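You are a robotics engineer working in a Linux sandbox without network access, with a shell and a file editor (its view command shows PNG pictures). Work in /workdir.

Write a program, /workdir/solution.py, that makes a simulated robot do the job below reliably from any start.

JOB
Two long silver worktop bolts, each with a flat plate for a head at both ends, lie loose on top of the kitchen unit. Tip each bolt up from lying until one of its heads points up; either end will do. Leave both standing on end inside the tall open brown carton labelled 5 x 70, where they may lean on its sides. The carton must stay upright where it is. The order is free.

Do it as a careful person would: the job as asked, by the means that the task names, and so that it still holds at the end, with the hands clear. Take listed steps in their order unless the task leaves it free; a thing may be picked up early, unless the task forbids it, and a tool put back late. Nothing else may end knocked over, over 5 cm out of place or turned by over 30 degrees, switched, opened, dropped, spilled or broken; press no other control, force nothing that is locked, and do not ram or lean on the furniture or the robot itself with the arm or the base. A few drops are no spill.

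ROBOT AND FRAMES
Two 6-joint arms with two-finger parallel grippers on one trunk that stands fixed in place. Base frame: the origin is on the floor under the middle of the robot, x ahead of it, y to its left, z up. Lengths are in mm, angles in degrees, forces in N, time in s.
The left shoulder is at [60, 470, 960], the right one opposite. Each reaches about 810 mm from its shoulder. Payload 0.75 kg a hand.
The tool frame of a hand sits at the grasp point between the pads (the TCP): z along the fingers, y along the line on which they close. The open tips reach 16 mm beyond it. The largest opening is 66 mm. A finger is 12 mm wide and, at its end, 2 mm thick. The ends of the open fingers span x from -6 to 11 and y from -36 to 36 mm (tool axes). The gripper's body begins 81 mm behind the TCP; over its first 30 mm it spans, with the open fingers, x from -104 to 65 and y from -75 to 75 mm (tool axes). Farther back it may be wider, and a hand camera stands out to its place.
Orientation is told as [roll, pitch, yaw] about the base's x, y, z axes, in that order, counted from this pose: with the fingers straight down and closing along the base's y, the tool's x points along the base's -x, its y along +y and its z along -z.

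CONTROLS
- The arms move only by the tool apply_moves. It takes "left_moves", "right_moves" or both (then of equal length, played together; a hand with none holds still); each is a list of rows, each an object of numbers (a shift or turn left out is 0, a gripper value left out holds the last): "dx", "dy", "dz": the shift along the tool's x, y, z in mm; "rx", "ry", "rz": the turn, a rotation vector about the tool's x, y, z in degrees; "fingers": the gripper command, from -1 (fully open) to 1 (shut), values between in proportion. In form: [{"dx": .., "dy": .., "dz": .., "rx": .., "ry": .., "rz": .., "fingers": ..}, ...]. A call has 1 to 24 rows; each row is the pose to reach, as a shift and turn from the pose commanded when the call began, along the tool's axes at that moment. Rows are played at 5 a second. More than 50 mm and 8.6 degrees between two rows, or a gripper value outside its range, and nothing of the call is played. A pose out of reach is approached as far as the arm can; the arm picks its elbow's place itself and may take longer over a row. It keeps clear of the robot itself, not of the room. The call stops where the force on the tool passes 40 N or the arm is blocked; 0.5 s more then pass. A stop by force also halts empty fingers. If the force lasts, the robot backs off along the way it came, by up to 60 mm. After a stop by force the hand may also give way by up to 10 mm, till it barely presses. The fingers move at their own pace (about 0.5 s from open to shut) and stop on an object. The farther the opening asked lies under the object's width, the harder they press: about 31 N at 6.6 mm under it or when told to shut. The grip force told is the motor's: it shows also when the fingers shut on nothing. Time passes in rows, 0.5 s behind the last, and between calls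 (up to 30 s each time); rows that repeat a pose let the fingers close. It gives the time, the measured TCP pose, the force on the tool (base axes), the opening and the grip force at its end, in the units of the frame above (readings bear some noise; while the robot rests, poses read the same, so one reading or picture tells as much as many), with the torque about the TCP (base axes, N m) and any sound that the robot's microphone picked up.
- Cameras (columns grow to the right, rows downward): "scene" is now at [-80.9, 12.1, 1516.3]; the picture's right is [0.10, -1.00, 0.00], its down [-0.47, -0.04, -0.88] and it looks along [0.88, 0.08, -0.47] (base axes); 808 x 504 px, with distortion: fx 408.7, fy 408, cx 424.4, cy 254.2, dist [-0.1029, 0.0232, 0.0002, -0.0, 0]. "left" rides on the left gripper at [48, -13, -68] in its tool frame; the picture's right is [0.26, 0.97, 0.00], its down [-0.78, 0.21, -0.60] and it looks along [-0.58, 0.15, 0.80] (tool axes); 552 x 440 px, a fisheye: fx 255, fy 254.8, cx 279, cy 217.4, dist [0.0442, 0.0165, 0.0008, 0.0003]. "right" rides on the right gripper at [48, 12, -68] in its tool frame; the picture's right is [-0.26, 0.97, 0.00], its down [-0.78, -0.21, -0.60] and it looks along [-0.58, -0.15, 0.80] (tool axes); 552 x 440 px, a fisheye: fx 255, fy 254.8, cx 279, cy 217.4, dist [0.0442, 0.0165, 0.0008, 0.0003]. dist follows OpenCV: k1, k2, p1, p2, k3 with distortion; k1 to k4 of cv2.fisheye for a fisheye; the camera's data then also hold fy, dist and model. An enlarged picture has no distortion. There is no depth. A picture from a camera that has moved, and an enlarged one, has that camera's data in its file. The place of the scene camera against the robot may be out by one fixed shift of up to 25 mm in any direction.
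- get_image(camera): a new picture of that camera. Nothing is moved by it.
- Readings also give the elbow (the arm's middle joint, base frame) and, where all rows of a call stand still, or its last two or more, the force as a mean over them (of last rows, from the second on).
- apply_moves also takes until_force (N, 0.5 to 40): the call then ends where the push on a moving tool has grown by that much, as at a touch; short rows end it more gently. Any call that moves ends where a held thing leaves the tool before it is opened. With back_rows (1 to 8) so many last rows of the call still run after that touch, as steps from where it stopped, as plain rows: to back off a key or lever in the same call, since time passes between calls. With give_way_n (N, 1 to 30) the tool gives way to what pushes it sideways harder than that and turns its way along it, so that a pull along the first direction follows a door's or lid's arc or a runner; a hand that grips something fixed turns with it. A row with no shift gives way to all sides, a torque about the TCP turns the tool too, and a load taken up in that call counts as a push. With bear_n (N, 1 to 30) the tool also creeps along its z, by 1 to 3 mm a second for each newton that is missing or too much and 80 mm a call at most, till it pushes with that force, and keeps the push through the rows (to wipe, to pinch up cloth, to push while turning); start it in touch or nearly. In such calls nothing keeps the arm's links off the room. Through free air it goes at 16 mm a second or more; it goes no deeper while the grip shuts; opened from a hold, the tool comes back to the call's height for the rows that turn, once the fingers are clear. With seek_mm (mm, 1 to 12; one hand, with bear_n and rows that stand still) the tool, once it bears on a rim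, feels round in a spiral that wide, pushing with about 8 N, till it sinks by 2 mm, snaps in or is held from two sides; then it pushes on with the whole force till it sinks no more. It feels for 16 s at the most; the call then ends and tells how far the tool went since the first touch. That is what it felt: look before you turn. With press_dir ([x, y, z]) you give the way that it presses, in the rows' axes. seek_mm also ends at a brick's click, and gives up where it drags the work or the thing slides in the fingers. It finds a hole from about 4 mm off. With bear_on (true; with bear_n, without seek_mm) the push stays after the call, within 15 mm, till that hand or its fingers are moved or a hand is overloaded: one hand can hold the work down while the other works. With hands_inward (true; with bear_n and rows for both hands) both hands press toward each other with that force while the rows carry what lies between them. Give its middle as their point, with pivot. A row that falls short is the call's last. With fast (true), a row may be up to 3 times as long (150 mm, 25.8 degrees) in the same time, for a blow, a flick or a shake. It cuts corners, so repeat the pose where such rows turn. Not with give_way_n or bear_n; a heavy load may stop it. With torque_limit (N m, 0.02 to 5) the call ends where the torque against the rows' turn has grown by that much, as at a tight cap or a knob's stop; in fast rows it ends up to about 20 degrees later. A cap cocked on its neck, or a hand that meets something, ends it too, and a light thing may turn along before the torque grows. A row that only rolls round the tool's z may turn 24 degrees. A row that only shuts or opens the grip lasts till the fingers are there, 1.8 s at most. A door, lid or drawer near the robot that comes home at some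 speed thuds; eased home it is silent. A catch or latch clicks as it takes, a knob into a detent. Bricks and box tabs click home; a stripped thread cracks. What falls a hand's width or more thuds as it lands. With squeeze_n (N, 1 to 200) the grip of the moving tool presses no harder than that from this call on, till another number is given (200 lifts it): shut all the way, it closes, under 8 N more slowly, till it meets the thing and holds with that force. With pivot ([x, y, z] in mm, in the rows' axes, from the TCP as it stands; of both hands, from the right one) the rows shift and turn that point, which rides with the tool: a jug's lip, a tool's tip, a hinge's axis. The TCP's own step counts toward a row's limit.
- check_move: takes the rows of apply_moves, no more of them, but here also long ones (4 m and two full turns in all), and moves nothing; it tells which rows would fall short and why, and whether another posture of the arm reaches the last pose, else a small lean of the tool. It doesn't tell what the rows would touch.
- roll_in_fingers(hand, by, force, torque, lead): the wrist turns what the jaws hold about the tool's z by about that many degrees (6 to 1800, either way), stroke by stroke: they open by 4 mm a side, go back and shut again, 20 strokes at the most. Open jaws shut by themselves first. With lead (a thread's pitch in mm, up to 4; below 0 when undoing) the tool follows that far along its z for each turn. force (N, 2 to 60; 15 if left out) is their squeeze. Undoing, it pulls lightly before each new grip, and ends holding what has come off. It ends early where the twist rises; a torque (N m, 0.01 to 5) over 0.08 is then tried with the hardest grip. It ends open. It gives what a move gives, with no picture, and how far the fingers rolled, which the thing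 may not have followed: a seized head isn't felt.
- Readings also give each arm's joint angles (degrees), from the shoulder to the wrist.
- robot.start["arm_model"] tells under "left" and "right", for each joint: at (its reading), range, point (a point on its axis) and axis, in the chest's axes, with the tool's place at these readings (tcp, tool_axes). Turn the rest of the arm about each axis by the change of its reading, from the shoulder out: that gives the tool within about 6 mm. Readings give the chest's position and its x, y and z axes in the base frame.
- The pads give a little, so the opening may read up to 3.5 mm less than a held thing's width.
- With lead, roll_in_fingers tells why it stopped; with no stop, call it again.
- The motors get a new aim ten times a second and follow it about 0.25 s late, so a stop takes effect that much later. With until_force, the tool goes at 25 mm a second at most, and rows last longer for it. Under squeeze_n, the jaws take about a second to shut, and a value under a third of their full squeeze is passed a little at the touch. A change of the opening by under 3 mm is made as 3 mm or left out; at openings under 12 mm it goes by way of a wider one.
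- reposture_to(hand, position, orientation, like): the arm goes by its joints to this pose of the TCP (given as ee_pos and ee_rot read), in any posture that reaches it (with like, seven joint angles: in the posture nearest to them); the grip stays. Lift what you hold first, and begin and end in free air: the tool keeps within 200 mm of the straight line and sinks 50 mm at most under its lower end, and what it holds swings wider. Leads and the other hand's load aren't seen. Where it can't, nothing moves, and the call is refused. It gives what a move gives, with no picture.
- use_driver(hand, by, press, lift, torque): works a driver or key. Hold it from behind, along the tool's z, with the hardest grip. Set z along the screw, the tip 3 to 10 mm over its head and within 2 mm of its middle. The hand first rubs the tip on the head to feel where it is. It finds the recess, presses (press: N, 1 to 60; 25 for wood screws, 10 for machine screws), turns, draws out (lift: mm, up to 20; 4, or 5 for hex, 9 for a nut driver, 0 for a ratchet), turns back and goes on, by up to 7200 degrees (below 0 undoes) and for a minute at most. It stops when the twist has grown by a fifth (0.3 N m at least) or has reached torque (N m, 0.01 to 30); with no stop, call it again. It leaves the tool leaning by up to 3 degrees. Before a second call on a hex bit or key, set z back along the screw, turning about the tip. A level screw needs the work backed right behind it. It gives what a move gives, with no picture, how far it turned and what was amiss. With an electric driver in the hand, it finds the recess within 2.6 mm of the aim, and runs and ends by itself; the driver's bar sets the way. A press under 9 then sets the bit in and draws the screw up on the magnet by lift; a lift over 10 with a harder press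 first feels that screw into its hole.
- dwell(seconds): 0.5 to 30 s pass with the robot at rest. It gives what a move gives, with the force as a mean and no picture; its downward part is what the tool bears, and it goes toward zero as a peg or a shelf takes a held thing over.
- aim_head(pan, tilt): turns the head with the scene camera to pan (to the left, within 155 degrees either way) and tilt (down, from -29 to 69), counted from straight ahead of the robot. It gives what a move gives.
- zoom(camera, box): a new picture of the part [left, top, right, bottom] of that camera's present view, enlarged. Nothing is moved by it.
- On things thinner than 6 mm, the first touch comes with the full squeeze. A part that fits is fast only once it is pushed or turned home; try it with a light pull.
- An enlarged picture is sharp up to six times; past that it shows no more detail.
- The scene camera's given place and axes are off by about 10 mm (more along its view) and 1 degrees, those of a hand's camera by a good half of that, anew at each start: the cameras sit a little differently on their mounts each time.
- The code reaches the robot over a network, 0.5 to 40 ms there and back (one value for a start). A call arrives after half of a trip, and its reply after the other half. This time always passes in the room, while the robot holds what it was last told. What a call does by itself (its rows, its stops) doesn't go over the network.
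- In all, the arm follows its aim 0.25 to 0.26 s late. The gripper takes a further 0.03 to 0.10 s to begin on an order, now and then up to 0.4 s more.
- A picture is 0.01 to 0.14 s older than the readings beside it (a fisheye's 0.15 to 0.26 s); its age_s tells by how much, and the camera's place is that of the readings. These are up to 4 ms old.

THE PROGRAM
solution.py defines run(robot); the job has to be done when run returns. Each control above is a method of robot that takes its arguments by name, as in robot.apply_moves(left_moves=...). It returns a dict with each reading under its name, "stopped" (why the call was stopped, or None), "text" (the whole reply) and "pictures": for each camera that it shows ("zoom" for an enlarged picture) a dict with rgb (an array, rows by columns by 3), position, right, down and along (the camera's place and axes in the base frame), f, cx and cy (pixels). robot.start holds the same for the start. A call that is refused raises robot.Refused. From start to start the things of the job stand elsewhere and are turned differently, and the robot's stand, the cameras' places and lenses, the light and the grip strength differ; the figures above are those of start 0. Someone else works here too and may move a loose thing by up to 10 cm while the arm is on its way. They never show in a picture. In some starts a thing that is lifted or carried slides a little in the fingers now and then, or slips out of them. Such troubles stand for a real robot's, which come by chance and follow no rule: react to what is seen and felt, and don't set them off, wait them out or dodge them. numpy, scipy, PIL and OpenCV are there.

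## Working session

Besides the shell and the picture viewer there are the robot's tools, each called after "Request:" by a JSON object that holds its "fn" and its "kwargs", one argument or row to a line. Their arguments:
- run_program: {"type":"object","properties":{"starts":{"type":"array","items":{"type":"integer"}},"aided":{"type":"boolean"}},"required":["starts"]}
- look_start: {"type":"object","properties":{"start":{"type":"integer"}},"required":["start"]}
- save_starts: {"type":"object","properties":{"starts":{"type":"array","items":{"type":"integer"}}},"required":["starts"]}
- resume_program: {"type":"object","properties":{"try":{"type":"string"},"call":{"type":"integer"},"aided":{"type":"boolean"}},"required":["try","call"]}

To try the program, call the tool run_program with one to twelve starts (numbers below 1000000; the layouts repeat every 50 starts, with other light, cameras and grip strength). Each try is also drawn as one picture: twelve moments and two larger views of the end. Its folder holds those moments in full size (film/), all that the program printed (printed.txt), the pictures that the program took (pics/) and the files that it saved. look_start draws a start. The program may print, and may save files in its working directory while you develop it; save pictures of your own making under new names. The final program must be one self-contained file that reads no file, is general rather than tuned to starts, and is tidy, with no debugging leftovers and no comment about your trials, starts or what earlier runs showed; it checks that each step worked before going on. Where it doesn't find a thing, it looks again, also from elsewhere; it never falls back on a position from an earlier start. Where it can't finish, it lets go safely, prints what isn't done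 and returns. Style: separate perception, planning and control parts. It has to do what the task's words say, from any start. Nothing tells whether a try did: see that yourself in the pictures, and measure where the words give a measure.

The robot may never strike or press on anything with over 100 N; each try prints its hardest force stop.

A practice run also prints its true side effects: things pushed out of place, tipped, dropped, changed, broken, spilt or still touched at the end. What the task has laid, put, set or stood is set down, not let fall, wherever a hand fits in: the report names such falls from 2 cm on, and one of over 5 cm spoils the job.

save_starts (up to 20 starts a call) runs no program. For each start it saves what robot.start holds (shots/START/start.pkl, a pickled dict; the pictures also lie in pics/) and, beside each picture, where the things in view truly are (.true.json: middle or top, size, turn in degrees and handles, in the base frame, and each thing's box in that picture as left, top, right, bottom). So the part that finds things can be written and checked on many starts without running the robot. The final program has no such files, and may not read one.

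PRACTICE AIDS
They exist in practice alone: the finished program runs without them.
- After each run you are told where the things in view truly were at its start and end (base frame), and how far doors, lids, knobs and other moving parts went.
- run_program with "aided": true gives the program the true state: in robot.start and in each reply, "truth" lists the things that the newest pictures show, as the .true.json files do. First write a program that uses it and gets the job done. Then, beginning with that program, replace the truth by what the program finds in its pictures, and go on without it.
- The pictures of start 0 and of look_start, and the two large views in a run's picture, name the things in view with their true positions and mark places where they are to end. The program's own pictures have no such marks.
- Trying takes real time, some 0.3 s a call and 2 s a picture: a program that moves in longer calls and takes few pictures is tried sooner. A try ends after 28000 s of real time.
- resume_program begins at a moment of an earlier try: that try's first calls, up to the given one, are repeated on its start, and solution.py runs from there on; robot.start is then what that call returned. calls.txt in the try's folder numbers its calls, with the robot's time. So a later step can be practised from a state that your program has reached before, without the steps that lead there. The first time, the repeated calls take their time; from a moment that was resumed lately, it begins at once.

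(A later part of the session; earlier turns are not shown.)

View /workdir/dbg/m.png

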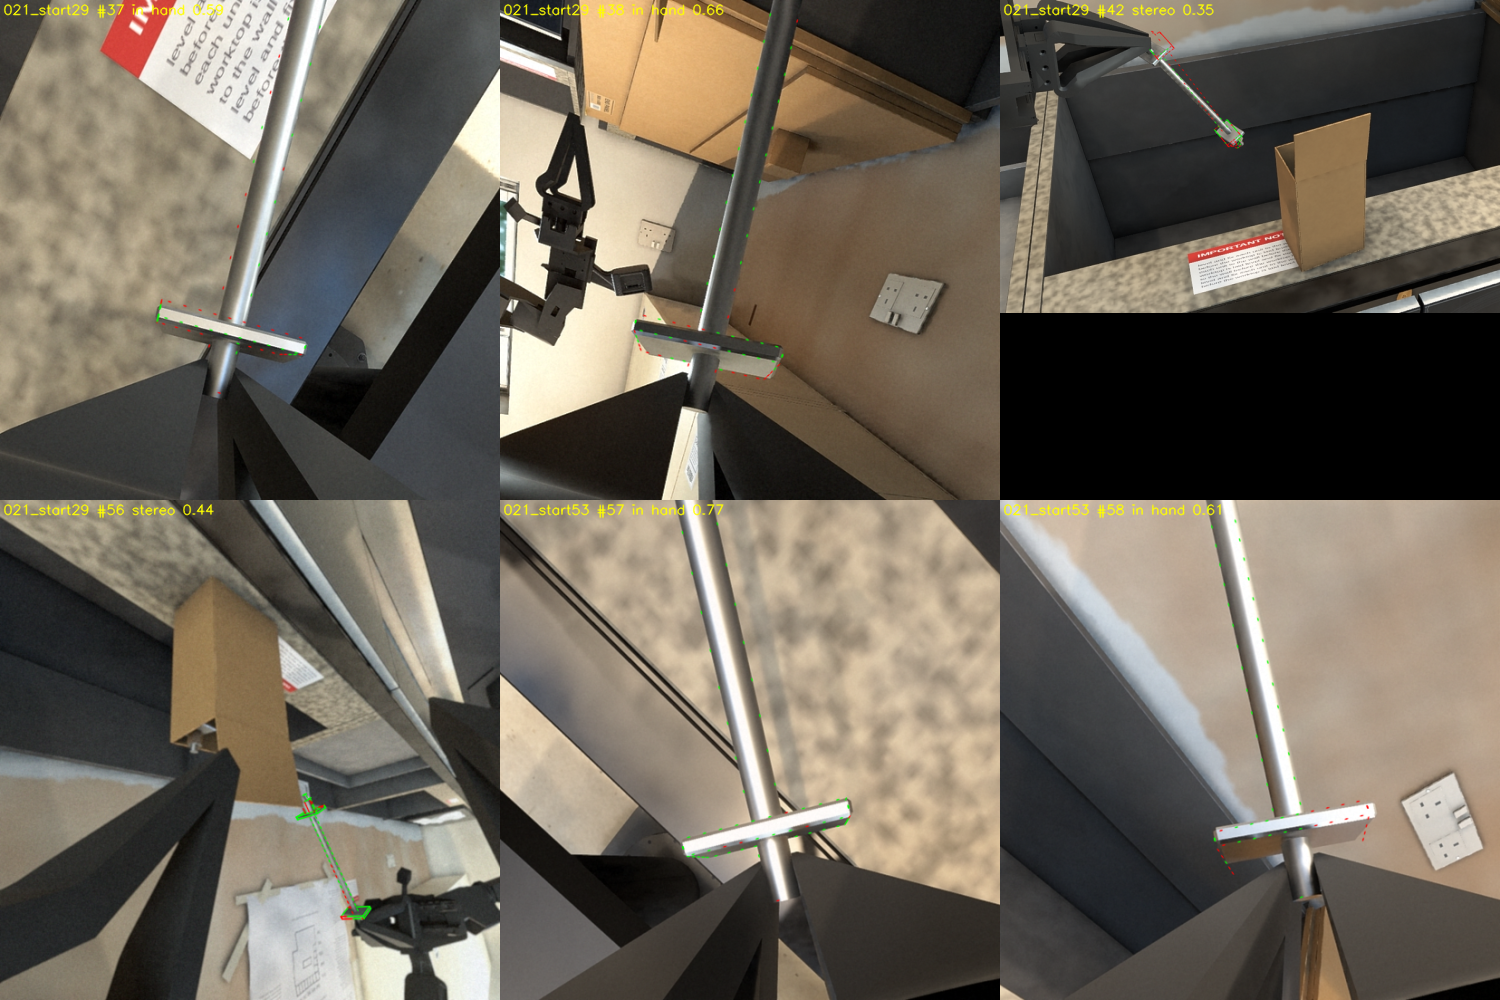

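```bash
cd /workdir && wc -l src/*.py && cat src/h_job.py
```

```text
  157 src/a_geometry.py
  191 src/b_shapes.py
  238 src/c_vision.py
  215 src/d_finders.py
  235 src/d_sight.py
  369 src/e_planning.py
  145 src/f_control.py
  405 src/h_job.py
 1955 total


# ======================================================================================
# The job
# ======================================================================================

MOST_SETBACKS = 20
MOST_SEARCHES = 3       # for a bolt that is neither lying on the unit nor in the carton
MOST_TROUBLES = 4       # with one grip, after which the bolt is laid down and taken afresh
GOOD_SIGHT = 0.4        # the share of a held bolt that the head must see to guide it alone
MOST_TWIST = 5.0        # by which a hand is turned from where it reads
PRESS = 2.5             # how far below the expected touch the fingertips are aimed

Hold = namedtuple("Hold", "arm end held passed troubles", defaults=(False, 0))


class Job:
    """Fetches the bolts one by one, checks every step, and starts afresh after a setback."""

    def __init__(self, robot):
        self.failures = (Setback, robot.Refused, np.linalg.LinAlgError)
        self.arms = [Arm(robot, "left"), Arm(robot, "right")]
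        self.cameras = Cameras(robot, self.arms)
        self.planner = Planner(self.arms)
        self.hold = None
        self.ways_out = {}      # for a hand in a tight place: the poses that lead out of it
        self.places = []        # where bolts have lain
        self.failed_grips = []
        self.lookouts = []
        self.searches = 0

    def run(self):
        for _ in range(MOST_SETBACKS):
            try:
                if self.work():
                    print("Both bolts stand in the carton.")
                    return
                break
            except self.failures as setback:
                print(f"Setback: {setback}.")
                if self.hold:
                    self.hold = self.hold._replace(troubles=self.hold.troubles + 1)
                SETBACKS.append(setback) #DBG
                if len(SETBACKS) > 9: break #DBG
        self.give_up()

    def work(self):
        """Carry on from whatever state things are in. False if a bolt is nowhere to be found."""
        self.back_out()
        if self.hold:
            self.find_carton()
        while self.searches < MOST_SEARCHES:
            if self.hold:
                self.deliver()
                continue
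            self.survey()
            if len(self.planner.standing) == BOLTS:
                return True
            if self.planner.lying:
                self.fetch()
            else:
                self.searches += 1
        return False

    def give_up(self):
        """Lay down what is held, take the hands away, and say what is left undone."""
        for step in (self.back_out, self.lay_down, self.back_out, self.go_home):
            try:
                step()
            except self.failures as setback:
                print(f"Setback: {setback}.")
        print(f"Not done: {len(self.planner.standing)} of {BOLTS} bolts stand in the carton.")
        if self.hold:
            print("One bolt is still held, as there is no safe place for it.")

    def holds(self, arm):
        return self.hold is not None and self.hold.arm is arm

    def back_out(self):
        """Leave any tight place the way that was noted for it, and see what is still held."""
        if self.hold and not self.hold.arm.pinches:
            print("The bolt has slipped out of the fingers.")
            self.hold = None
        while self.ways_out:
            arm, poses = self.ways_out.popitem()
            if not self.holds(arm) and arm.opening < GRIP_OPENING - 4:
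                arm.grip(GRIP_OPENING)
            arm.glide(*poses)

    def travel(self, arm, pose=None, more=()):
        """Swing an arm to a pose, or home."""
        arm.twist = np.zeros(3)
        goal = arm.home if pose is None else arm.joints_for(pose)
        if np.abs(goal - arm.aim).max() > 1:
            held = self.hold.held if self.holds(arm) else None
            arm.swing(self.planner.route(arm, goal, held, more))

    def go_home(self):
        for arm in self.arms:
            self.travel(arm)

    def find_carton(self):
        """See that the carton is still where it was, or else find it anew."""
        planner = self.planner
        before = planner.carton
        carton = None if before is None else self.cameras.carton_still_at(before)
        if carton is None:
            self.go_home()
            carton = self.cameras.find_carton()
        planner.standing = [carton @ inv(before) @ pose for pose in planner.standing]
        planner.carton, planner.head_eyes = carton, self.cameras.head_eyes

    def survey(self):
        """Account for both bolts: on the unit or, failing that, in the carton."""
        planner = self.planner
        self.go_home()
        self.find_carton()
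        planner.lying = self.cameras.find_lying_bolts(planner.carton, planner.lying,
                                                      BOLTS - len(planner.standing))
        if len(planner.lying) + len(planner.standing) < BOLTS:
            self.look_inside()
            self.go_home()

    def look_inside(self):
        """Count the bolts in the carton with a hand's camera."""
        planner, lenses = self.planner, self.cameras.lenses
        worth, pose, arm = max((planner.lookout(arm, lenses[arm], self.lookouts) + (arm,)
                                for arm in self.arms if not self.holds(arm)),
                               key=lambda lookout: lookout[0])
        print("lookout", arm.side, round(worth, 2)) #DBG
        if worth == -np.inf:
            raise Setback("no hand can look into the carton")
        self.lookouts.append(carry(pose, lenses[arm].eye[None])[0])
        self.travel(planner.other(arm))
        arm.open_on_the_way(FULL_OPENING)
        self.travel(arm, pose)
        unaccounted = BOLTS - len(planner.lying) - bool(self.hold)
        seen = self.cameras.bolts_in_carton(arm, planner.carton, unaccounted)
        if seen or not self.hold:
            planner.standing = seen

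    def fetch(self):
        """Take a lying bolt by a stub and lift it."""
        planner = self.planner
        pick = planner.next_pick(self.failed_grips)
        if pick is None:
            raise Setback("no bolt lies within reach")
        _, arm, bolt, end, grip = pick
        print("pick", arm.side, end, round(pick.worth, 2), offset(grip, stub_grip(end))[3:]) #DBG
        doubt = (22 if arm.shift.any() else 50) + 10 * min(len(self.failed_grips), 3)
        self.failed_grips.append(bolt @ grip)
        self.approach(arm, bolt, end, grip, doubt)
        if self.cameras.bolt_has_gone(bolt, planner.carton):
            arm.shift = planner.other(arm).shift.copy()
            raise Setback("the bolt has been moved")
        if not planner.other(arm).shift.any():
            planner.other(arm).shift = arm.shift.copy()
        self.pinch(arm, bolt, end, grip)
        planner.lying = [pose for pose in planner.lying if pose is not bolt]
        self.places.append(bolt)
        self.hold = Hold(arm, end, inv(arm.pose) @ bolt)
        self.ways_out.pop(arm)
        arm.glide(*way_up(bolt, end, grip), step=10)
        self.see_hold()
        self.failed_grips.pop()

    def approach(self, arm, bolt, end, grip, doubt, others=()):
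        """Bring a hand to where it sees the whole bolt, and put its pose right by that."""
        arm.open_on_the_way(FULL_OPENING)
        self.travel(arm, way_in(bolt, end, grip)[0], [(BOLT, bolt)])
        self.cameras.bolt_before_hand(arm, bolt, end, doubt, 8, others)

    def pinch(self, arm, bolt, end, grip, giver=()):
        """Close in on a stub, looking again at each step, and shut the fingers on it.

        The bolt lies on the unit, unless the body of a giving arm is told.
        """
        def look():
            self.cameras.bolt_before_hand(arm, bolt, end, 6, 3, giver)

        far, near, close, there = way_in(bolt, end, grip)
        up = unit(np.cross(bolt[:3, 0], np.cross(-there[:3, 2], bolt[:3, 0])))
        outward = end * bolt[:3, 0]
        self.ways_out[arm] = [near, far]
        arm.open_on_the_way(GRIP_OPENING)
        arm.glide(near)
        look()
        target = moved(there, -PRESS * up - 1.5 * outward)
        touched = False
        for attempt in range(4):
            arm.glide(close, step=10)
            arm.settle()
            look()
            if giver:
                arm.glide(target, step=6)
                arm.settle()
            else:
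                touched = arm.set_down(target)
            look()
            out, high, aside = (arm.pose - there)[:3, 3] @ np.c_[outward, up, there[:3, 1]]
            print("pinch miss: out, up, aside", np.round([out, high, aside], 1), "touched" * touched) #DBG
            if -4 < out < 2 and -7 < high < (8 if touched else 2 + attempt) and abs(aside) < 4.5:
                arm.grip(0)
                print("opening", arm.opening) #DBG
                if arm.pinches:
                    return
                arm.grip(GRIP_OPENING)
                out, high, aside = -4, 0, 0
            if touched:
                break
            target = moved(target, -0.5 * (out * outward + high * up + aside * there[:3, 1]))
        raise Setback("the fingers did not get hold of the stub")

    def see_hold(self):
        """Note how the bolt sits in the fingers."""
        arm, end, held = self.hold[:3]
        seen = self.cameras.bolt_in_hand(arm, held, end, [(CARTON, self.planner.carton)])
        print("held", offset(inv(seen), stub_grip(end))) #DBG
        self.hold = self.hold._replace(held=seen)

    def check_hold(self):
        """It is a setback if the bolt has slid or swung in the fingers."""
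        before = self.hold
        self.see_hold()
        plates = [carry(hold.held, PLATE_X[hold.end] * X[None]) for hold in (before, self.hold)]
        if (np.linalg.norm(plates[1] - plates[0]) > 5
                or angle_between(before.held[:3, 0], self.hold.held[:3, 0]) > 12):
            raise Setback("the bolt has slid in the fingers")
        self.hold = before

    def deliver(self):
        """Take the held bolt one stage on: into the carton, to the other hand, or back down."""
        arm, end, held, passed, troubles = self.hold
        plan = self.planner.placing(arm, held, end)
        by_other = -np.inf if passed else self.planner.worth_by_other(arm, end)
        print("deliver", arm.side, round(plan.worth, 2), round(by_other, 2)) #DBG
        best = max(plan.worth, by_other)
        if best == -np.inf or hangs_loose(held, end) or troubles >= MOST_TROUBLES:
            self.lay_down()
            raise Setback("the bolt had to be laid down again")
        if plan.worth < by_other:
            self.hand_over()
        else:
            self.place(plan)

    def lay_down(self):
        """Lay a held bolt back on the unit, if need be with the hand that took it up."""
        if not self.hold:
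            return
        if self.hold.passed and self.way_to_lay_down() is None:
            self.hand_over()
        arm, path = self.hold.arm, self.way_to_lay_down()
        if path is None:
            raise Setback("there is no place to lay the bolt down")
        self.travel(self.planner.other(arm))
        self.travel(arm, path[0])
        arm.glide(*path[1:-1], step=10)
        self.let_go(path[-1])

    def way_to_lay_down(self):
        return self.planner.laying(self.hold.arm, self.hold.held, self.hold.end, self.places)

    def let_go(self, *away):
        """Open the fingers from a bolt that has been set down, and draw the hand away."""
        arm, self.hold = self.hold.arm, None
        self.ways_out = {arm: away}
        arm.relax()
        self.back_out()

    def hand_over(self):
        """Pass the bolt to the other hand, which takes the stub at its free end."""
        giver, end, held = self.hold[:3]
        taker = self.planner.other(giver)
        self.travel(taker)
        worth, bolt, grip = self.planner.handover(giver, held, end)
        if worth == -np.inf:
            self.hold = self.hold._replace(passed=True)
            raise Setback("the hands find no place to meet")
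        self.travel(giver, bolt @ inv(held))
        giver.settle()
        self.check_hold()
        bolt = giver.pose @ held
        others = giver.body()
        self.approach(taker, bolt, -end, grip, 25, others)
        self.pinch(taker, bolt, -end, grip, others)
        self.hold = Hold(taker, -end, inv(taker.pose) @ bolt, passed=True)
        self.ways_out = {giver: [way_off(bolt, end, inv(held))]}
        self.back_out()
        self.travel(giver, None, [(BOLT, bolt)])
        self.see_hold()

    def post_watcher(self, plan):
        """Bring the free hand to where its camera sees the placing. None if it can't get there."""
        arm, held, planner = self.hold.arm, self.hold.held, self.planner
        watcher = planner.other(arm)
        worth, pose = planner.watch_post(watcher, self.cameras.lenses[watcher], held, plan)
        print("watch post", round(worth, 2), pose[:3, 3]) #DBG
        if worth == -np.inf:
            return None
        watcher.open_on_the_way(FULL_OPENING)
        self.travel(watcher, pose, [(BOLT, arm.pose @ held)])
        self.cameras.carton_before_hand(watcher, planner.carton, arm.body())
        return watcher

    def gauge(self, watcher, shift, turn):
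        """Put the arm's pose right by where its bolt is seen. False if it isn't seen."""
        arm, end, held = self.hold[:3]
        carton = self.planner.carton
        seen = self.cameras.bolt_over_carton(arm, held, end, carton, shift, turn, watcher)
        if seen is not None:
            arm.correct(seen @ inv(held))
            truth_check(self.planner.carton, seen) #DBG
        return seen is not None

    def check_and_gauge(self, watcher, shift, turn):
        """Make sure of the bolt, both in the fingers and against the carton."""
        self.check_hold()
        if not self.gauge(watcher, shift, turn):
            raise Setback("the held bolt is not to be seen over the carton")

    def allow_for_slide(self):
        """What the hand seems turned by beyond the error of its readings, the bolt has slid."""
        arm, end, held = self.hold[:3]
        bolt, stub = arm.pose @ held, make_pose(stub_middle(end))
        slide = unit(arm.twist) * max(0, np.linalg.norm(arm.twist) - MOST_TWIST)
        print("slide", slide) #DBG
        held = moved(held @ stub, turn=slide @ arm.pose[:3, :3]) @ inv(stub)
        arm.correct(bolt @ inv(held))
        self.hold = self.hold._replace(held=held)

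    def foot_miss(self, goal):
        """How far the held bolt's foot is from where it would be with the hand at goal."""
        arm, end, held = self.hold[:3]
        print("   foot miss", ((arm.pose - goal) @ held @ np.r_[-end * BOLT_HALF * X, 1])[:3]) #DBG
        return ((arm.pose - goal) @ held @ np.r_[-end * BOLT_HALF * X, 1])[:3]

    def place(self, plan):
        """Stand the held bolt in the carton, let go, and see that it stays there."""
        arm, planner = self.hold.arm, self.planner
        self.travel(planner.other(arm))
        self.travel(arm, plan.beside)
        hard_to_see = plan.sight < GOOD_SIGHT or self.hold.troubles > 1
        watcher = self.post_watcher(plan) if hard_to_see else None
        self.check_and_gauge(watcher, 25, 8)
        self.allow_for_slide()
        plan = planner.placing(arm, self.hold.held, self.hold.end, 1, plan.side)
        if plan.worth == -np.inf:
            raise Setback("the carton is out of reach after all")
        print("placing", round(plan.worth, 2), "sight", round(plan.sight, 2), "side", plan.side, "foot", carry(inv(planner.carton) @ plan.bolt, -self.hold.end * BOLT_HALF * X[None]), "up", self.hold.end * (inv(planner.carton) @ plan.bolt)[:3, 0] * 135) #DBG
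        self.line_up(plan, watcher)
        self.lower(plan, watcher)
        planner.standing.append(arm.pose @ self.hold.held)
        self.let_go(*plan.away)
        self.lookouts = []
        expected = len(planner.standing)
        for _ in range(3):
            self.look_inside()
            if len(planner.standing) >= expected:
                return
            print("Setback: DEBUG count fell short") #DBG
        raise Setback("the bolt is not to be seen in the carton")

    def line_up(self, plan, watcher):
        """Bring the held bolt to rest over the carton's mouth."""
        arm = self.hold.arm
        arm.glide(plan.beside)
        arm.settle(3)
        self.ways_out[arm] = [plan.beside]
        for _ in range(4):
            arm.glide(plan.above)
            arm.settle()
            self.check_and_gauge(watcher, 8, 2)
            miss = np.linalg.norm(self.foot_miss(plan.above)[:2])
            if miss < 3:
                break
        if miss > 6:
            raise Setback("the bolt does not come to rest over the carton's mouth")

    def lower(self, plan, watcher):
        """Lower the held bolt to the carton's floor, or onto the lower plate of the other."""
        arm = self.hold.arm
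        self.ways_out[arm] = [plan.inside[0], plan.above, plan.beside]
        arm.glide(*plan.inside, step=7)
        self.gauge(watcher, 8, 2)
        self.foot_miss(plan.inside[-1]) #DBG
        self.ways_out[arm].insert(0, plan.inside[1])
        arm.glide(*plan.down, step=8)
        self.gauge(watcher, 5, 1)
        if 3 < self.foot_miss(plan.down[-1])[2] < 9:
            arm.glide(plan.down[-1], step=5)
            arm.settle()
        if self.foot_miss(plan.down[-1])[2] > 6 + LEDGE_HEIGHT * len(self.planner.standing):
            self.planner.jams.append(plan.bolt)
            self.back_out()
            self.look_inside()
            raise Setback("the bolt does not get down to the carton's floor")


def run(robot):
    robot = Spy(robot) #DBG
    try: #DBG
        return Job(robot).run() #DBG
    finally: #DBG
        dump(robot) #DBG
    Job(robot).run()
```

```bash
cd /workdir && cat src/d_finders.py src/d_sight.py
```

```text
# ======================================================================================
# Perception: finding the carton and the bolts in a view
# ======================================================================================

STANDING_SUPPORT = 24   # edge points beyond chance that make a bolt in the carton
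SPARE_SILVER = 230      # square mm: more than a bolt's foot shows, so another bolt's head


def best_fit(shape, views, starts, spread, prior=None, pivot=(0, 0, 0)):
    """The best of several fits, or None."""
    fits = [Fit(shape, views, start, spread, prior, pivot) for start in starts]
    return max(fits, key=lambda fit: fit.support, default=None)


def guess_cartons(view):
    """Places at worktop height, within the arms' reach, whose outline is like the carton's."""
    seeds = [make_pose([x, y, 930], rot(yaw * Z)) for x in (300, 440, 580)
             for y in range(-450, 451, 150) for yaw in range(0, 360, 15)]
    fits = [Fit(CARTON, [view], pose, [40, 40, 40, 1, 1, 10], reaches=(3, 2, 1.5, 1, 1))
            for pose in sweep(view, CARTON, seeds, 85, 3.5, Z, 16)]
    return [fit.pose for fit in sorted(fits, key=lambda fit: -fit.support)]


def fit_carton(view, place):
    """The upright carton near this place, however it is turned."""
    sight = unit(place + 70 * Z - view.eye)
    seeds = [make_pose(place + depth * sight, rot(yaw * Z))
             for yaw in range(0, 360, 6) for depth in (-90, -45, 0, 45)]
    return best_fit(CARTON, [view], sweep(view, CARTON, seeds, 90, 1.8, None, 16),
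                    [40, 40, 40, 1, 1, 10])


def refit(shape, views, pose, shift, turn, pivot=np.zeros(3)):
    """A thing that is within about this shift and turn of a pose. The last view is searched."""
    view, spot = views[-1], make_pose(carry(pose, pivot[None])[0])
    sight = unit(spot[:3, 3] - view.eye)
    turns = grid(*[(0, -0.7, 0.7)] * 3) * turn
    if turn > 5:
        turns = np.vstack([turns, turns[1:] / 2])
    depths = np.arange(-(shift // 10), shift // 10 + 1) * 10 * shift / max(shift, 10)
    seeds = [moved(spot, depth * sight, vector) @ inv(spot) @ pose
             for vector in turns for depth in depths]
    grain = max(0.5, 1.6 / view.scale(spot[:3, 3]))
    starts = sweep(view, shape, seeds, shift + 4, grain, None, 8, pivot)
    return best_fit(shape, views, starts + [pose], [shift / 2] * 3 + [turn / 2] * 3, pose, pivot)


def camera_fix(view, carton):
    """What puts a view's camera where it sees the carton at its known pose; None if it doesn't."""
    fit = refit(CARTON, [view], carton, 12, 2.5, 100 * Z)
    note("register", fit, [view], CARTON) #DBG
    return carton @ inv(fit.pose) if fit.score > 0.55 and fit.count > 50 else None


def fit_carton_from_above(views, pose):
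    """The carton from close above, where its flat rim is easier to find than the whole of it."""
    rise = CARTON_HEIGHT * Z
    seeds = [pose @ make_pose(rise + depth * Z, rot(yaw * Z))
             for depth in range(-30, 31, 5) for yaw in range(-8, 9, 2)]
    fits = [refit(CARTON, views, mouth @ make_pose(-rise), 5, 6, rise)
            for mouth in sweep(views[-1], MOUTH, seeds, 45, 1.0, pose[:3, 2], 4)]
    return max(fits, key=lambda fit: fit.support, default=None)


def end_for_end(pose):
    """The pose of a bolt turned round, with its plates in the same two places."""
    return pose @ make_pose(sum(PLATE_X.values()) * X, rot(180 * Z))


def refit_lying_bolt(view, pose):
    """A bolt that lies within a few millimetres of this pose, either way round."""
    starts = [pose, end_for_end(pose)]
    for seed in starts[:2]:
        starts += sweep(view, BOLT, moved(seed, turn=np.outer([-2, 0, 2], Z)), 6, 0.6, Z, 2)
    return best_fit(BOLT, [view], starts, [8, 8, 2, 1, 1, 4])


def fit_lying_bolts(view, centre, reach):
    """Fits of bolts that lie within reach of centre on the level plane through it, best first."""
    fits = []
    for roll, height in ((0, PLATE_HALF[2]), (90, PLATE_HALF[1])):
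        middle = centre + height * Z
        seeds = [make_pose(middle, rot(yaw * Z) @ rot(roll * X)) for yaw in range(0, 180, 3)]
        above = view.from_above(middle, reach + BOLT_HALF + 15, 1.3)
        for pose in sweep(above, BOLT, seeds, reach, 1.5, Z, 6):
            fits.append(best_fit(BOLT, [view], [pose, end_for_end(pose)], [10, 10, 3, 2, 2, 4]))
    return sorted(fits, key=lambda fit: -fit.support)


def tints(view, points):
    """How light, and how yellow for that, the picture is at each of these points."""
    light, _, yellow = view.colours(view.project(points)).T
    return np.array([light, yellow / (light + 16)])


def usual_tint(view, points):
    """The middle tint of those of the points that the picture shows."""
    points = points[view.shows(points)]
    return np.median(tints(view, points), 1) if len(points) > 3 else np.full(2, np.nan)


def wall_tint(view, carton):
    return usual_tint(view, carry(carton, MOUTH.points * 0.93 + (CARTON_HEIGHT - 6) * Z))


def spare_silver(view, carton):
    """Points, a millimetre apart, where the carton's mouth shows silver that is not veiled."""
    across = [np.arange(2 - half, half - 1) for half in CARTON_HALF]
    points = carry(carton, grid(*across, [CARTON_HEIGHT]))
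    light, yellow = tints(view, points) / wall_tint(view, carton)[:, None]
    silver = view.shows(points) & (light > 1.1) & (yellow < 0.75)
    return points[binary_opening(silver.reshape(len(across[0]), -1), np.ones((3, 3))).ravel()]


def fit_upper_plates(view, carton):
    """Fits of silver plates at about the height of the carton's rim, best first."""
    tilts = [0 * Z] + [16 * level(side) for side in range(0, 360, 45)]
    seeds = [carton @ make_pose(height * Z, rot(tilt) @ rot(spin * Z) @ rot(-90 * Y))
             for height in (127, 138) for tilt in tilts for spin in range(0, 180, 7)]
    fits = [Fit(PLATE, [view], pose, [3, 3, 5, 8, 8, 4])
            for pose in sweep(view, PLATE, seeds, CARTON_HALF[0], 0.8, Z, 40)]
    face = grid([PLATE_HALF[0]], (-12, -9, -6, 6, 9, 12), (-5, 0, 5))
    wall, best = wall_tint(view, carton), []
    for fit in sorted(fits, key=lambda fit: -fit.support):
        light, yellow = usual_tint(view, carry(fit.pose, face))
        if (light > 1.1 * wall[0] and yellow < 0.9 * wall[1]
                and sum(gap(fit.pose, other.pose)[0] < 12 for other in best) < 2):
            best.append(fit)
    return best


def stands_in(carton, bolt):
    """Whether a bolt is within the carton's walls, with its foot down by the floor."""
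    corners = carry(inv(carton) @ bolt, BOLT.corners)
    within = (np.abs(corners[:, :2]) < CARTON_HALF + 7).all()
    return within and -8 < corners[:, 2].min() < LEDGE_HEIGHT + 10


def fit_standing_bolt(view, carton):
    """The best fit of a bolt on end in the carton, or None. Its upper plate is found first."""
    feet = carry(carton, grid(range(-30, 31, 5), range(-20, 21, 5), [0]))
    fits = []
    for plate in fit_upper_plates(view, carton)[:5]:
        top, ups = plate.pose[:3, 3], unit(plate.pose[:3, 3] - feet)
        thirds = unit(np.cross(ups, plate.pose[:3, 1]))
        tops = make_pose(top, np.stack([ups, np.cross(thirds, ups), thirds], -1))
        for end, turn in ((1, 0), (-1, 180)):
            pivot = PLATE_X[end] * X
            seeds = tops @ make_pose(axes=rot(turn * Z)) @ make_pose(-pivot)
            fits += [Fit(BOLT, [view], pose, [2, 2, 3, 3, 3, 3], None, pivot)
                     for pose in sweep(view, BOLT, seeds, 1, 0.8, Z, 4, pivot)]
    return max((fit for fit in fits if stands_in(carton, fit.pose)),
               key=lambda fit: fit.support, default=None)


def standing_bolts(view, carton, most):
    """The poses of up to so many bolts in the carton, from a view into it.

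    A bolt that leans under another shows too few edges. Its head is then told by its colour.
    """
    found = []
    while len(found) < most:
        fit = fit_standing_bolt(view, carton)
        note("standing", fit, [view], BOLT) #DBG
        if fit: print("    support", round(fit.support), "foot", round(lowest(BOLT, fit.pose) - carton[2, 3], 1)) #DBG
        if not fit or fit.support < STANDING_SUPPORT:
            silver = spare_silver(view, carton)
            print("    support by silver", len(silver)) #DBG
            if found and len(silver) > SPARE_SILVER:
                found.append(make_pose(silver.mean(0) - PLATE_X[1] * Z, found[0][:3, :3]))
            break
        view.veil(BOLT, fit.pose)
        sight, foot = fit.pose[:3, 3] - view.eye, carry(fit.pose, BOLT.corners)[:, 2].min()
        found.append(moved(fit.pose, sight / sight[2] * (carton[2, 3] + CARD - foot)))
        truth_check(carton, found[-1]) #DBG
    return found


def fit_camera_mount(view):
    """Where a hand's camera truly sits in the tool frame, from its view of the open fingers.

    One fingertip alone fits anywhere along its line of sight, so both lines are searched.
    """
    tips, spread = fingertips_shape(FULL_OPENING), [5, 5, 5, 0.5, 0.5, 0.5]
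    seeds = [make_pose(depth * view.pose[:3, 2]) for depth in range(-18, 19, 3)]
    pose = best_fit(tips, [view], sweep(view, tips, seeds, 16, 0.5), spread, np.eye(4)).pose
    sights = [unit(carry(pose, tip)[:4].mean(0) - view.eye) for tip in tips.solids]
    starts = [moved(pose, depth * sight) for sight in sights for depth in range(-12, 13, 2)]
    fit = best_fit(tips, [view], starts, spread, np.eye(4))
    print("mount", round(fit.score, 2), fit.pose[:3, 3]) #DBG
    return inv(fit.pose) @ view.pose


def fit_held_bolt(views, held, end):
    """A bolt between the fingers (tool frame), which square it up; it may have slid or swung."""
    stub = stub_middle(end)
    pinch = make_pose(carry(held, stub[None])[0] * [1, 0, 1])
    rod = unit(held[:3, 0] * [1, 0, 1])
    axes = rot(np.degrees(np.cross(held[:3, 0], rod))) @ held[:3, :3]
    sight = unit(pinch[:3, 3] - views[-1].eye)

    def seed(swing=0, roll=0, depth=0):
        turned = make_pose(axes=axes @ rot(roll * X))
        return moved(pinch, depth * sight, swing * Y) @ turned @ make_pose(-stub)

    def fit(swings, rolls, doubt):
        seeds = itertools.starmap(seed, itertools.product(swings, rolls, (-3, 0, 3)))
        starts = [seed()] + sweep(views[-1], BOLT, seeds, 8, 0.5, None, 6, stub)
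        return best_fit(BOLT, views, starts, [3, 0.7, 2.5, max(doubt, 5), doubt, 2], seed(), stub)

    firm = fit([0], range(-10, 11, 5), 0.3)
    loose = fit(range(-96, 43, 6), range(-24, 25, 12), 30)
    return loose if loose.support > firm.support + 20 and loose.score > 0.58 else firm


# ======================================================================================
# Perception: working the cameras
# ======================================================================================

SURE = 0.45             # the share of a thing's outline that must show for it to count as seen
LIKELY = 0.4            # the share that will do for a bolt that is looked at again and again
CLEAR = 0.62            # and the share that rules out a look-alike of the carton
LYING_SUPPORT = 42      # edge points beyond chance that make a lying bolt
HEAD_TILT = 36.0
HEAD_RADIUS = 119.0     # the head's camera sits so far off its axis, so panning shifts it
STANDPOINTS = (0, -40, 40)      # pans, counted from the carton


class Cameras:
    """Takes pictures and finds things in them.

    All places are told as the scene camera sees them with the head turned to the carton.
    """

    def __init__(self, robot, arms):
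        self.robot, self.arms = robot, arms
        self.pan, self.anchored = 0.0, False
        self.turned, self.wide = None, {}
        self.lenses, self.mounts = {}, {}
        for arm in arms:
            lens = View(robot.start["pictures"][arm.side])
            lens.pose = self.mounts[arm] = inv(arm.reading) @ lens.pose
            lens.pose = fit_camera_mount(lens)
            lens.blockers = [(Shape(finger_corners(FULL_OPENING)), np.eye(4), 1.0)]
            self.lenses[arm] = lens

    def zoom(self, camera, wide, points, border):
        """An enlarged view round some points, which the wide view tells where to find."""
        pixels, pad = wide.project(points), border * wide.scale(points.mean(0))
        box = np.r_[np.clip(pixels.min(0) - pad, 0, wide.size - 40),
                    np.clip(pixels.max(0) + pad, 40, wide.size)]
        return View(self.robot.zoom(camera=camera, box=[int(v) for v in box])["pictures"]["zoom"])

    def scene(self, aside=0.0, points=None, border=25.0):
        """The scene camera's view, whole or round some points, with the head turned aside."""
        pan = self.pan + aside
        reply = (self.robot.dwell(seconds=0.5) if pan == self.turned
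                 else self.robot.aim_head(pan=pan, tilt=HEAD_TILT))
        self.turned = pan
        for arm in self.arms:
            arm.note(reply)
        if points is None or pan not in self.wide:
            self.wide[pan] = View(self.robot.get_image(camera="scene")["pictures"]["scene"])
        view = self.wide[pan]
        if points is not None:
            view = self.zoom("scene", view, points, border)
        view.blockers = [(shape, pose, 1.0) for arm in self.arms for shape, pose in arm.body()]
        return view

    @property
    def head_eyes(self):
        """Where the scene camera is at each of its standpoints."""
        swings = level(self.pan + np.array(STANDPOINTS)) - level(self.pan)
        return self.wide[self.pan].eye + HEAD_RADIUS * swings

    def hand(self, arm, points=None, border=0.0, others=()):
        """A hand camera's whole view, or the part round some points, all in the tool frame."""
        lens = self.lenses[arm]
        if points is None:
            view = View(self.robot.get_image(camera=arm.side)["pictures"][arm.side])
            arm.reading = view.pose @ inv(self.mounts[arm])
        else:
            view = self.zoom(arm.side, lens, points, border)
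        view.reframe(lens.pose @ inv(arm.reading @ self.mounts[arm]))
        view.blockers = [(Shape(finger_corners(arm.opening)), np.eye(4), 1.0)]
        view.blockers += [(shape, inv(arm.pose) @ pose, 2.0) for shape, pose in others]
        return view

    def carton_near(self, pose, aside=0.0):
        """The carton's pose, if it stands near this one, however turned; else None."""
        for border in (70, 25):
            view = self.scene(aside, carry(pose, CARTON.corners), border)
            fit = fit_carton(view, pose[:3, 3])
            fit = fit and refit(CARTON, [view], fit.pose, 12, 3)
            note("carton", fit, [view], CARTON) #DBG
            if not fit or fit.score < SURE:
                return None
            pose = fit.pose
        return upright(pose) if fit.score > CLEAR else None

    def carton_still_at(self, pose):
        """The carton's pose, if it is within a little of this one; else None."""
        view = self.scene(0, carry(pose, CARTON.corners), 40)
        fit = refit(CARTON, [view], pose, 20, 4)
        note("carton again", fit, [view], CARTON, pose) #DBG
        return upright(fit.pose) if fit.score > CLEAR and fit.count > 80 else None

    def find_carton(self):
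        """Look for the carton all over, from several standpoints."""
        for aside in STANDPOINTS:
            for guess in guess_cartons(self.scene(aside))[:3]:
                if not self.anchored:
                    self.pan = round(heading(guess[:3, 3] - self.wide[self.turned].eye))
                pose = self.carton_near(guess)
                if pose is not None:
                    self.anchored = True
                    return pose
        raise Setback("the carton is not to be seen")

    def unit_top(self, carton, points, border, aside=0.0, fix=np.eye(4)):
        """The scene camera's view round some points on the unit, its camera put right by fix."""
        view = self.scene(aside, carry(inv(fix), points), border)
        view.pose = fix @ view.pose
        view.blockers.append((CARTON, carton, 2.0))
        return view

    def lying_bolt_at(self, pose, carton, aside=0.0, fix=np.eye(4)):
        """The pose of a lying bolt, if a close look shows it at about this one; else None."""
        view = self.unit_top(carton, carry(pose, BOLT.corners), 25, aside, fix)
        fit = refit_lying_bolt(view, pose)
        note("lying", fit, [view], BOLT) #DBG
        if fit.support < LYING_SUPPORT:
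            return None
        roll = 90 * round(np.degrees(np.arctan2(fit.pose[2, 1], fit.pose[2, 2])) / 90)
        return make_pose(fit.pose[:3, 3], rot(heading(fit.pose[:3, 0]) * Z) @ rot(roll * X))

    def bolt_has_gone(self, pose, carton):
        """Whether the place of a lying bolt is in sight, and the bolt no longer there."""
        view = self.unit_top(carton, carry(pose, BOLT.corners), 25)
        fit = refit_lying_bolt(view, pose)
        note("still lying", fit, [view], BOLT) #DBG
        return fit.count > 80 and fit.score < SURE + 0.05

    def find_lying_bolts(self, carton, known, wanted):
        """Look where bolts were known to lie; for those still wanted, search the unit's top."""
        found = [self.lying_bolt_at(pose, carton) for pose in known]
        found = [pose for pose in found if pose is not None]
        for aside in STANDPOINTS:
            if len(found) >= wanted:
                break
            fix = np.eye(4)
            if aside:
                fix = camera_fix(self.scene(aside, carry(carton, CARTON.corners)), carton)
            for along in () if fix is None else (200, -200, 0, 440, -440):
                if len(found) < wanted:
                    found += self.search(carton[:3, 3] + along * Y, found, carton, aside, fix)
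        return found

    def search(self, centre, found, carton, aside, fix):
        """A list of the one bolt, or none, that lies round centre and has not been found yet."""
        patch = centre + box_corners([-150, -200, 0], [150, 200, 0])
        view = self.unit_top(carton, patch, 10, aside, fix)
        looked = list(found)
        for fit in fit_lying_bolts(view, centre, 140)[:4]:
            if fit.score > CHANCE + 0.05 and all(gap(fit.pose, pose)[0] > 18 for pose in looked):
                looked.append(fit.pose)
                pose = self.lying_bolt_at(fit.pose, carton, aside, fix)
                if pose is not None and all(gap(pose, other)[0] > 12 for other in found):
                    return [pose]
        return []

    def bolt_before_hand(self, arm, bolt, end, shift, turn, others=()):
        """Put the arm's pose right by where its camera sees a bolt that it is about to take."""
        views = [self.hand(arm, others=others)]
        expected = inv(arm.pose) @ bolt
        span = np.outer([end, -end if shift > 10 else -0.1 * end], BOLT_HALF * X)
        views.append(self.hand(arm, carry(expected, span), 18 + shift, others))
        fit = refit(BOLT, views, expected, shift, turn, PLATE_X[end] * X)
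        if shift > 10:
            fit = refit(BOLT, views, fit.pose, 20, 5, PLATE_X[end] * X)
        note("before hand", fit, views, BOLT, expected) #DBG
        if fit.score < LIKELY:
            raise Setback("the bolt is not where it was")
        arm.correct(bolt @ inv(fit.pose))

    def bolt_in_hand(self, arm, held, end, others=()):
        """The pose of the held bolt in the tool frame."""
        near_half = carry(held, np.outer([end, 0], BOLT_HALF * X))
        views = [self.hand(arm, others=others), self.hand(arm, near_half, 22, others)]
        fit = fit_held_bolt(views, held, end)
        note("in hand", fit, views, BOLT, held) #DBG
        if fit.score < SURE:
            raise Setback("the bolt is not to be seen in the hand")
        return fit.pose

    def carton_before_hand(self, arm, carton, others):
        """Put the arm's pose right by where its camera sees the carton, from the side."""
        views = [self.hand(arm, others=others)]
        expected = inv(arm.pose) @ carton
        views.append(self.hand(arm, carry(expected, CARTON.corners), 60, others))
        fit = refit(CARTON, views, expected, 59, 5, 100 * Z)
        fit = refit(CARTON, views, fit.pose, 12, 5, 100 * Z)
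        note("carton before hand", fit, views, CARTON, expected) #DBG
        if fit.score < SURE:
            raise Setback("the carton is not to be seen from the other hand")
        arm.correct(carton @ inv(fit.pose))

    def bolt_over_carton(self, arm, held, end, carton, shift, turn, watcher=None):
        """The pose of a held bolt against the carton, or None if it doesn't show.

        It is seen from the head's standpoints and by the watching hand, if there is one.
        """
        bolt = arm.pose @ held
        points = np.vstack([carry(bolt, BOLT.corners), carry(carton, CARTON.corners)])
        looks = [self.scene(aside, points, 12 + shift) for aside in STANDPOINTS[::-1]]
        if watcher:
            before_hand = carry(inv(watcher.pose), points)
            looks.append(self.hand(watcher, before_hand, 12 + shift, arm.body()))
            looks[-1].reframe(watcher.pose)
        views = []
        for view in looks:
            fix = camera_fix(view, carton)
            if fix is not None:
                view.pose = fix @ view.pose
                view.blockers.append((CARTON, carton, 1.0))
                views.append(view)
        if not views:
            raise Setback("the carton is not to be seen where it was")
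        views.sort(key=lambda view: view.shows(view.outline(BOLT, bolt)[0]).sum())
        fit = refit(BOLT, views, bolt, shift, turn, PLATE_X[end] * X)
        note("stereo", fit, views, BOLT, bolt) #DBG
        return fit.pose if fit.score > SURE and fit.count > 60 else None

    def bolts_in_carton(self, arm, carton, most):
        """The poses of the bolts that stand in the carton, as a hand's camera sees from above."""
        views = [self.hand(arm)]
        fit = fit_carton_from_above(views, inv(arm.pose) @ carton)
        note("peek", fit, views, CARTON, inv(arm.pose) @ carton) #DBG
        if not fit or fit.score < SURE:
            raise Setback("the carton is not to be seen from above")
        mouth = box_corners([*-CARTON_HALF, CARTON_HEIGHT], [*CARTON_HALF, BOLT_HALF * 2])
        views.append(self.hand(arm, carry(fit.pose, mouth), 4))
        fit = Fit(CARTON, views, fit.pose, [2, 2, 2, 1, 1, 1], pivot=CARTON_HEIGHT * Z)
        arm.correct(carton @ inv(fit.pose))
        views[-1].reframe(arm.pose)
        view = views[-1].from_above(carton[:3, 3] + 135 * Z, 55, 4.5)
        view.blockers.append((CARTON, carton, 0.5))
        return standing_bolts(view, carton, most)
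```

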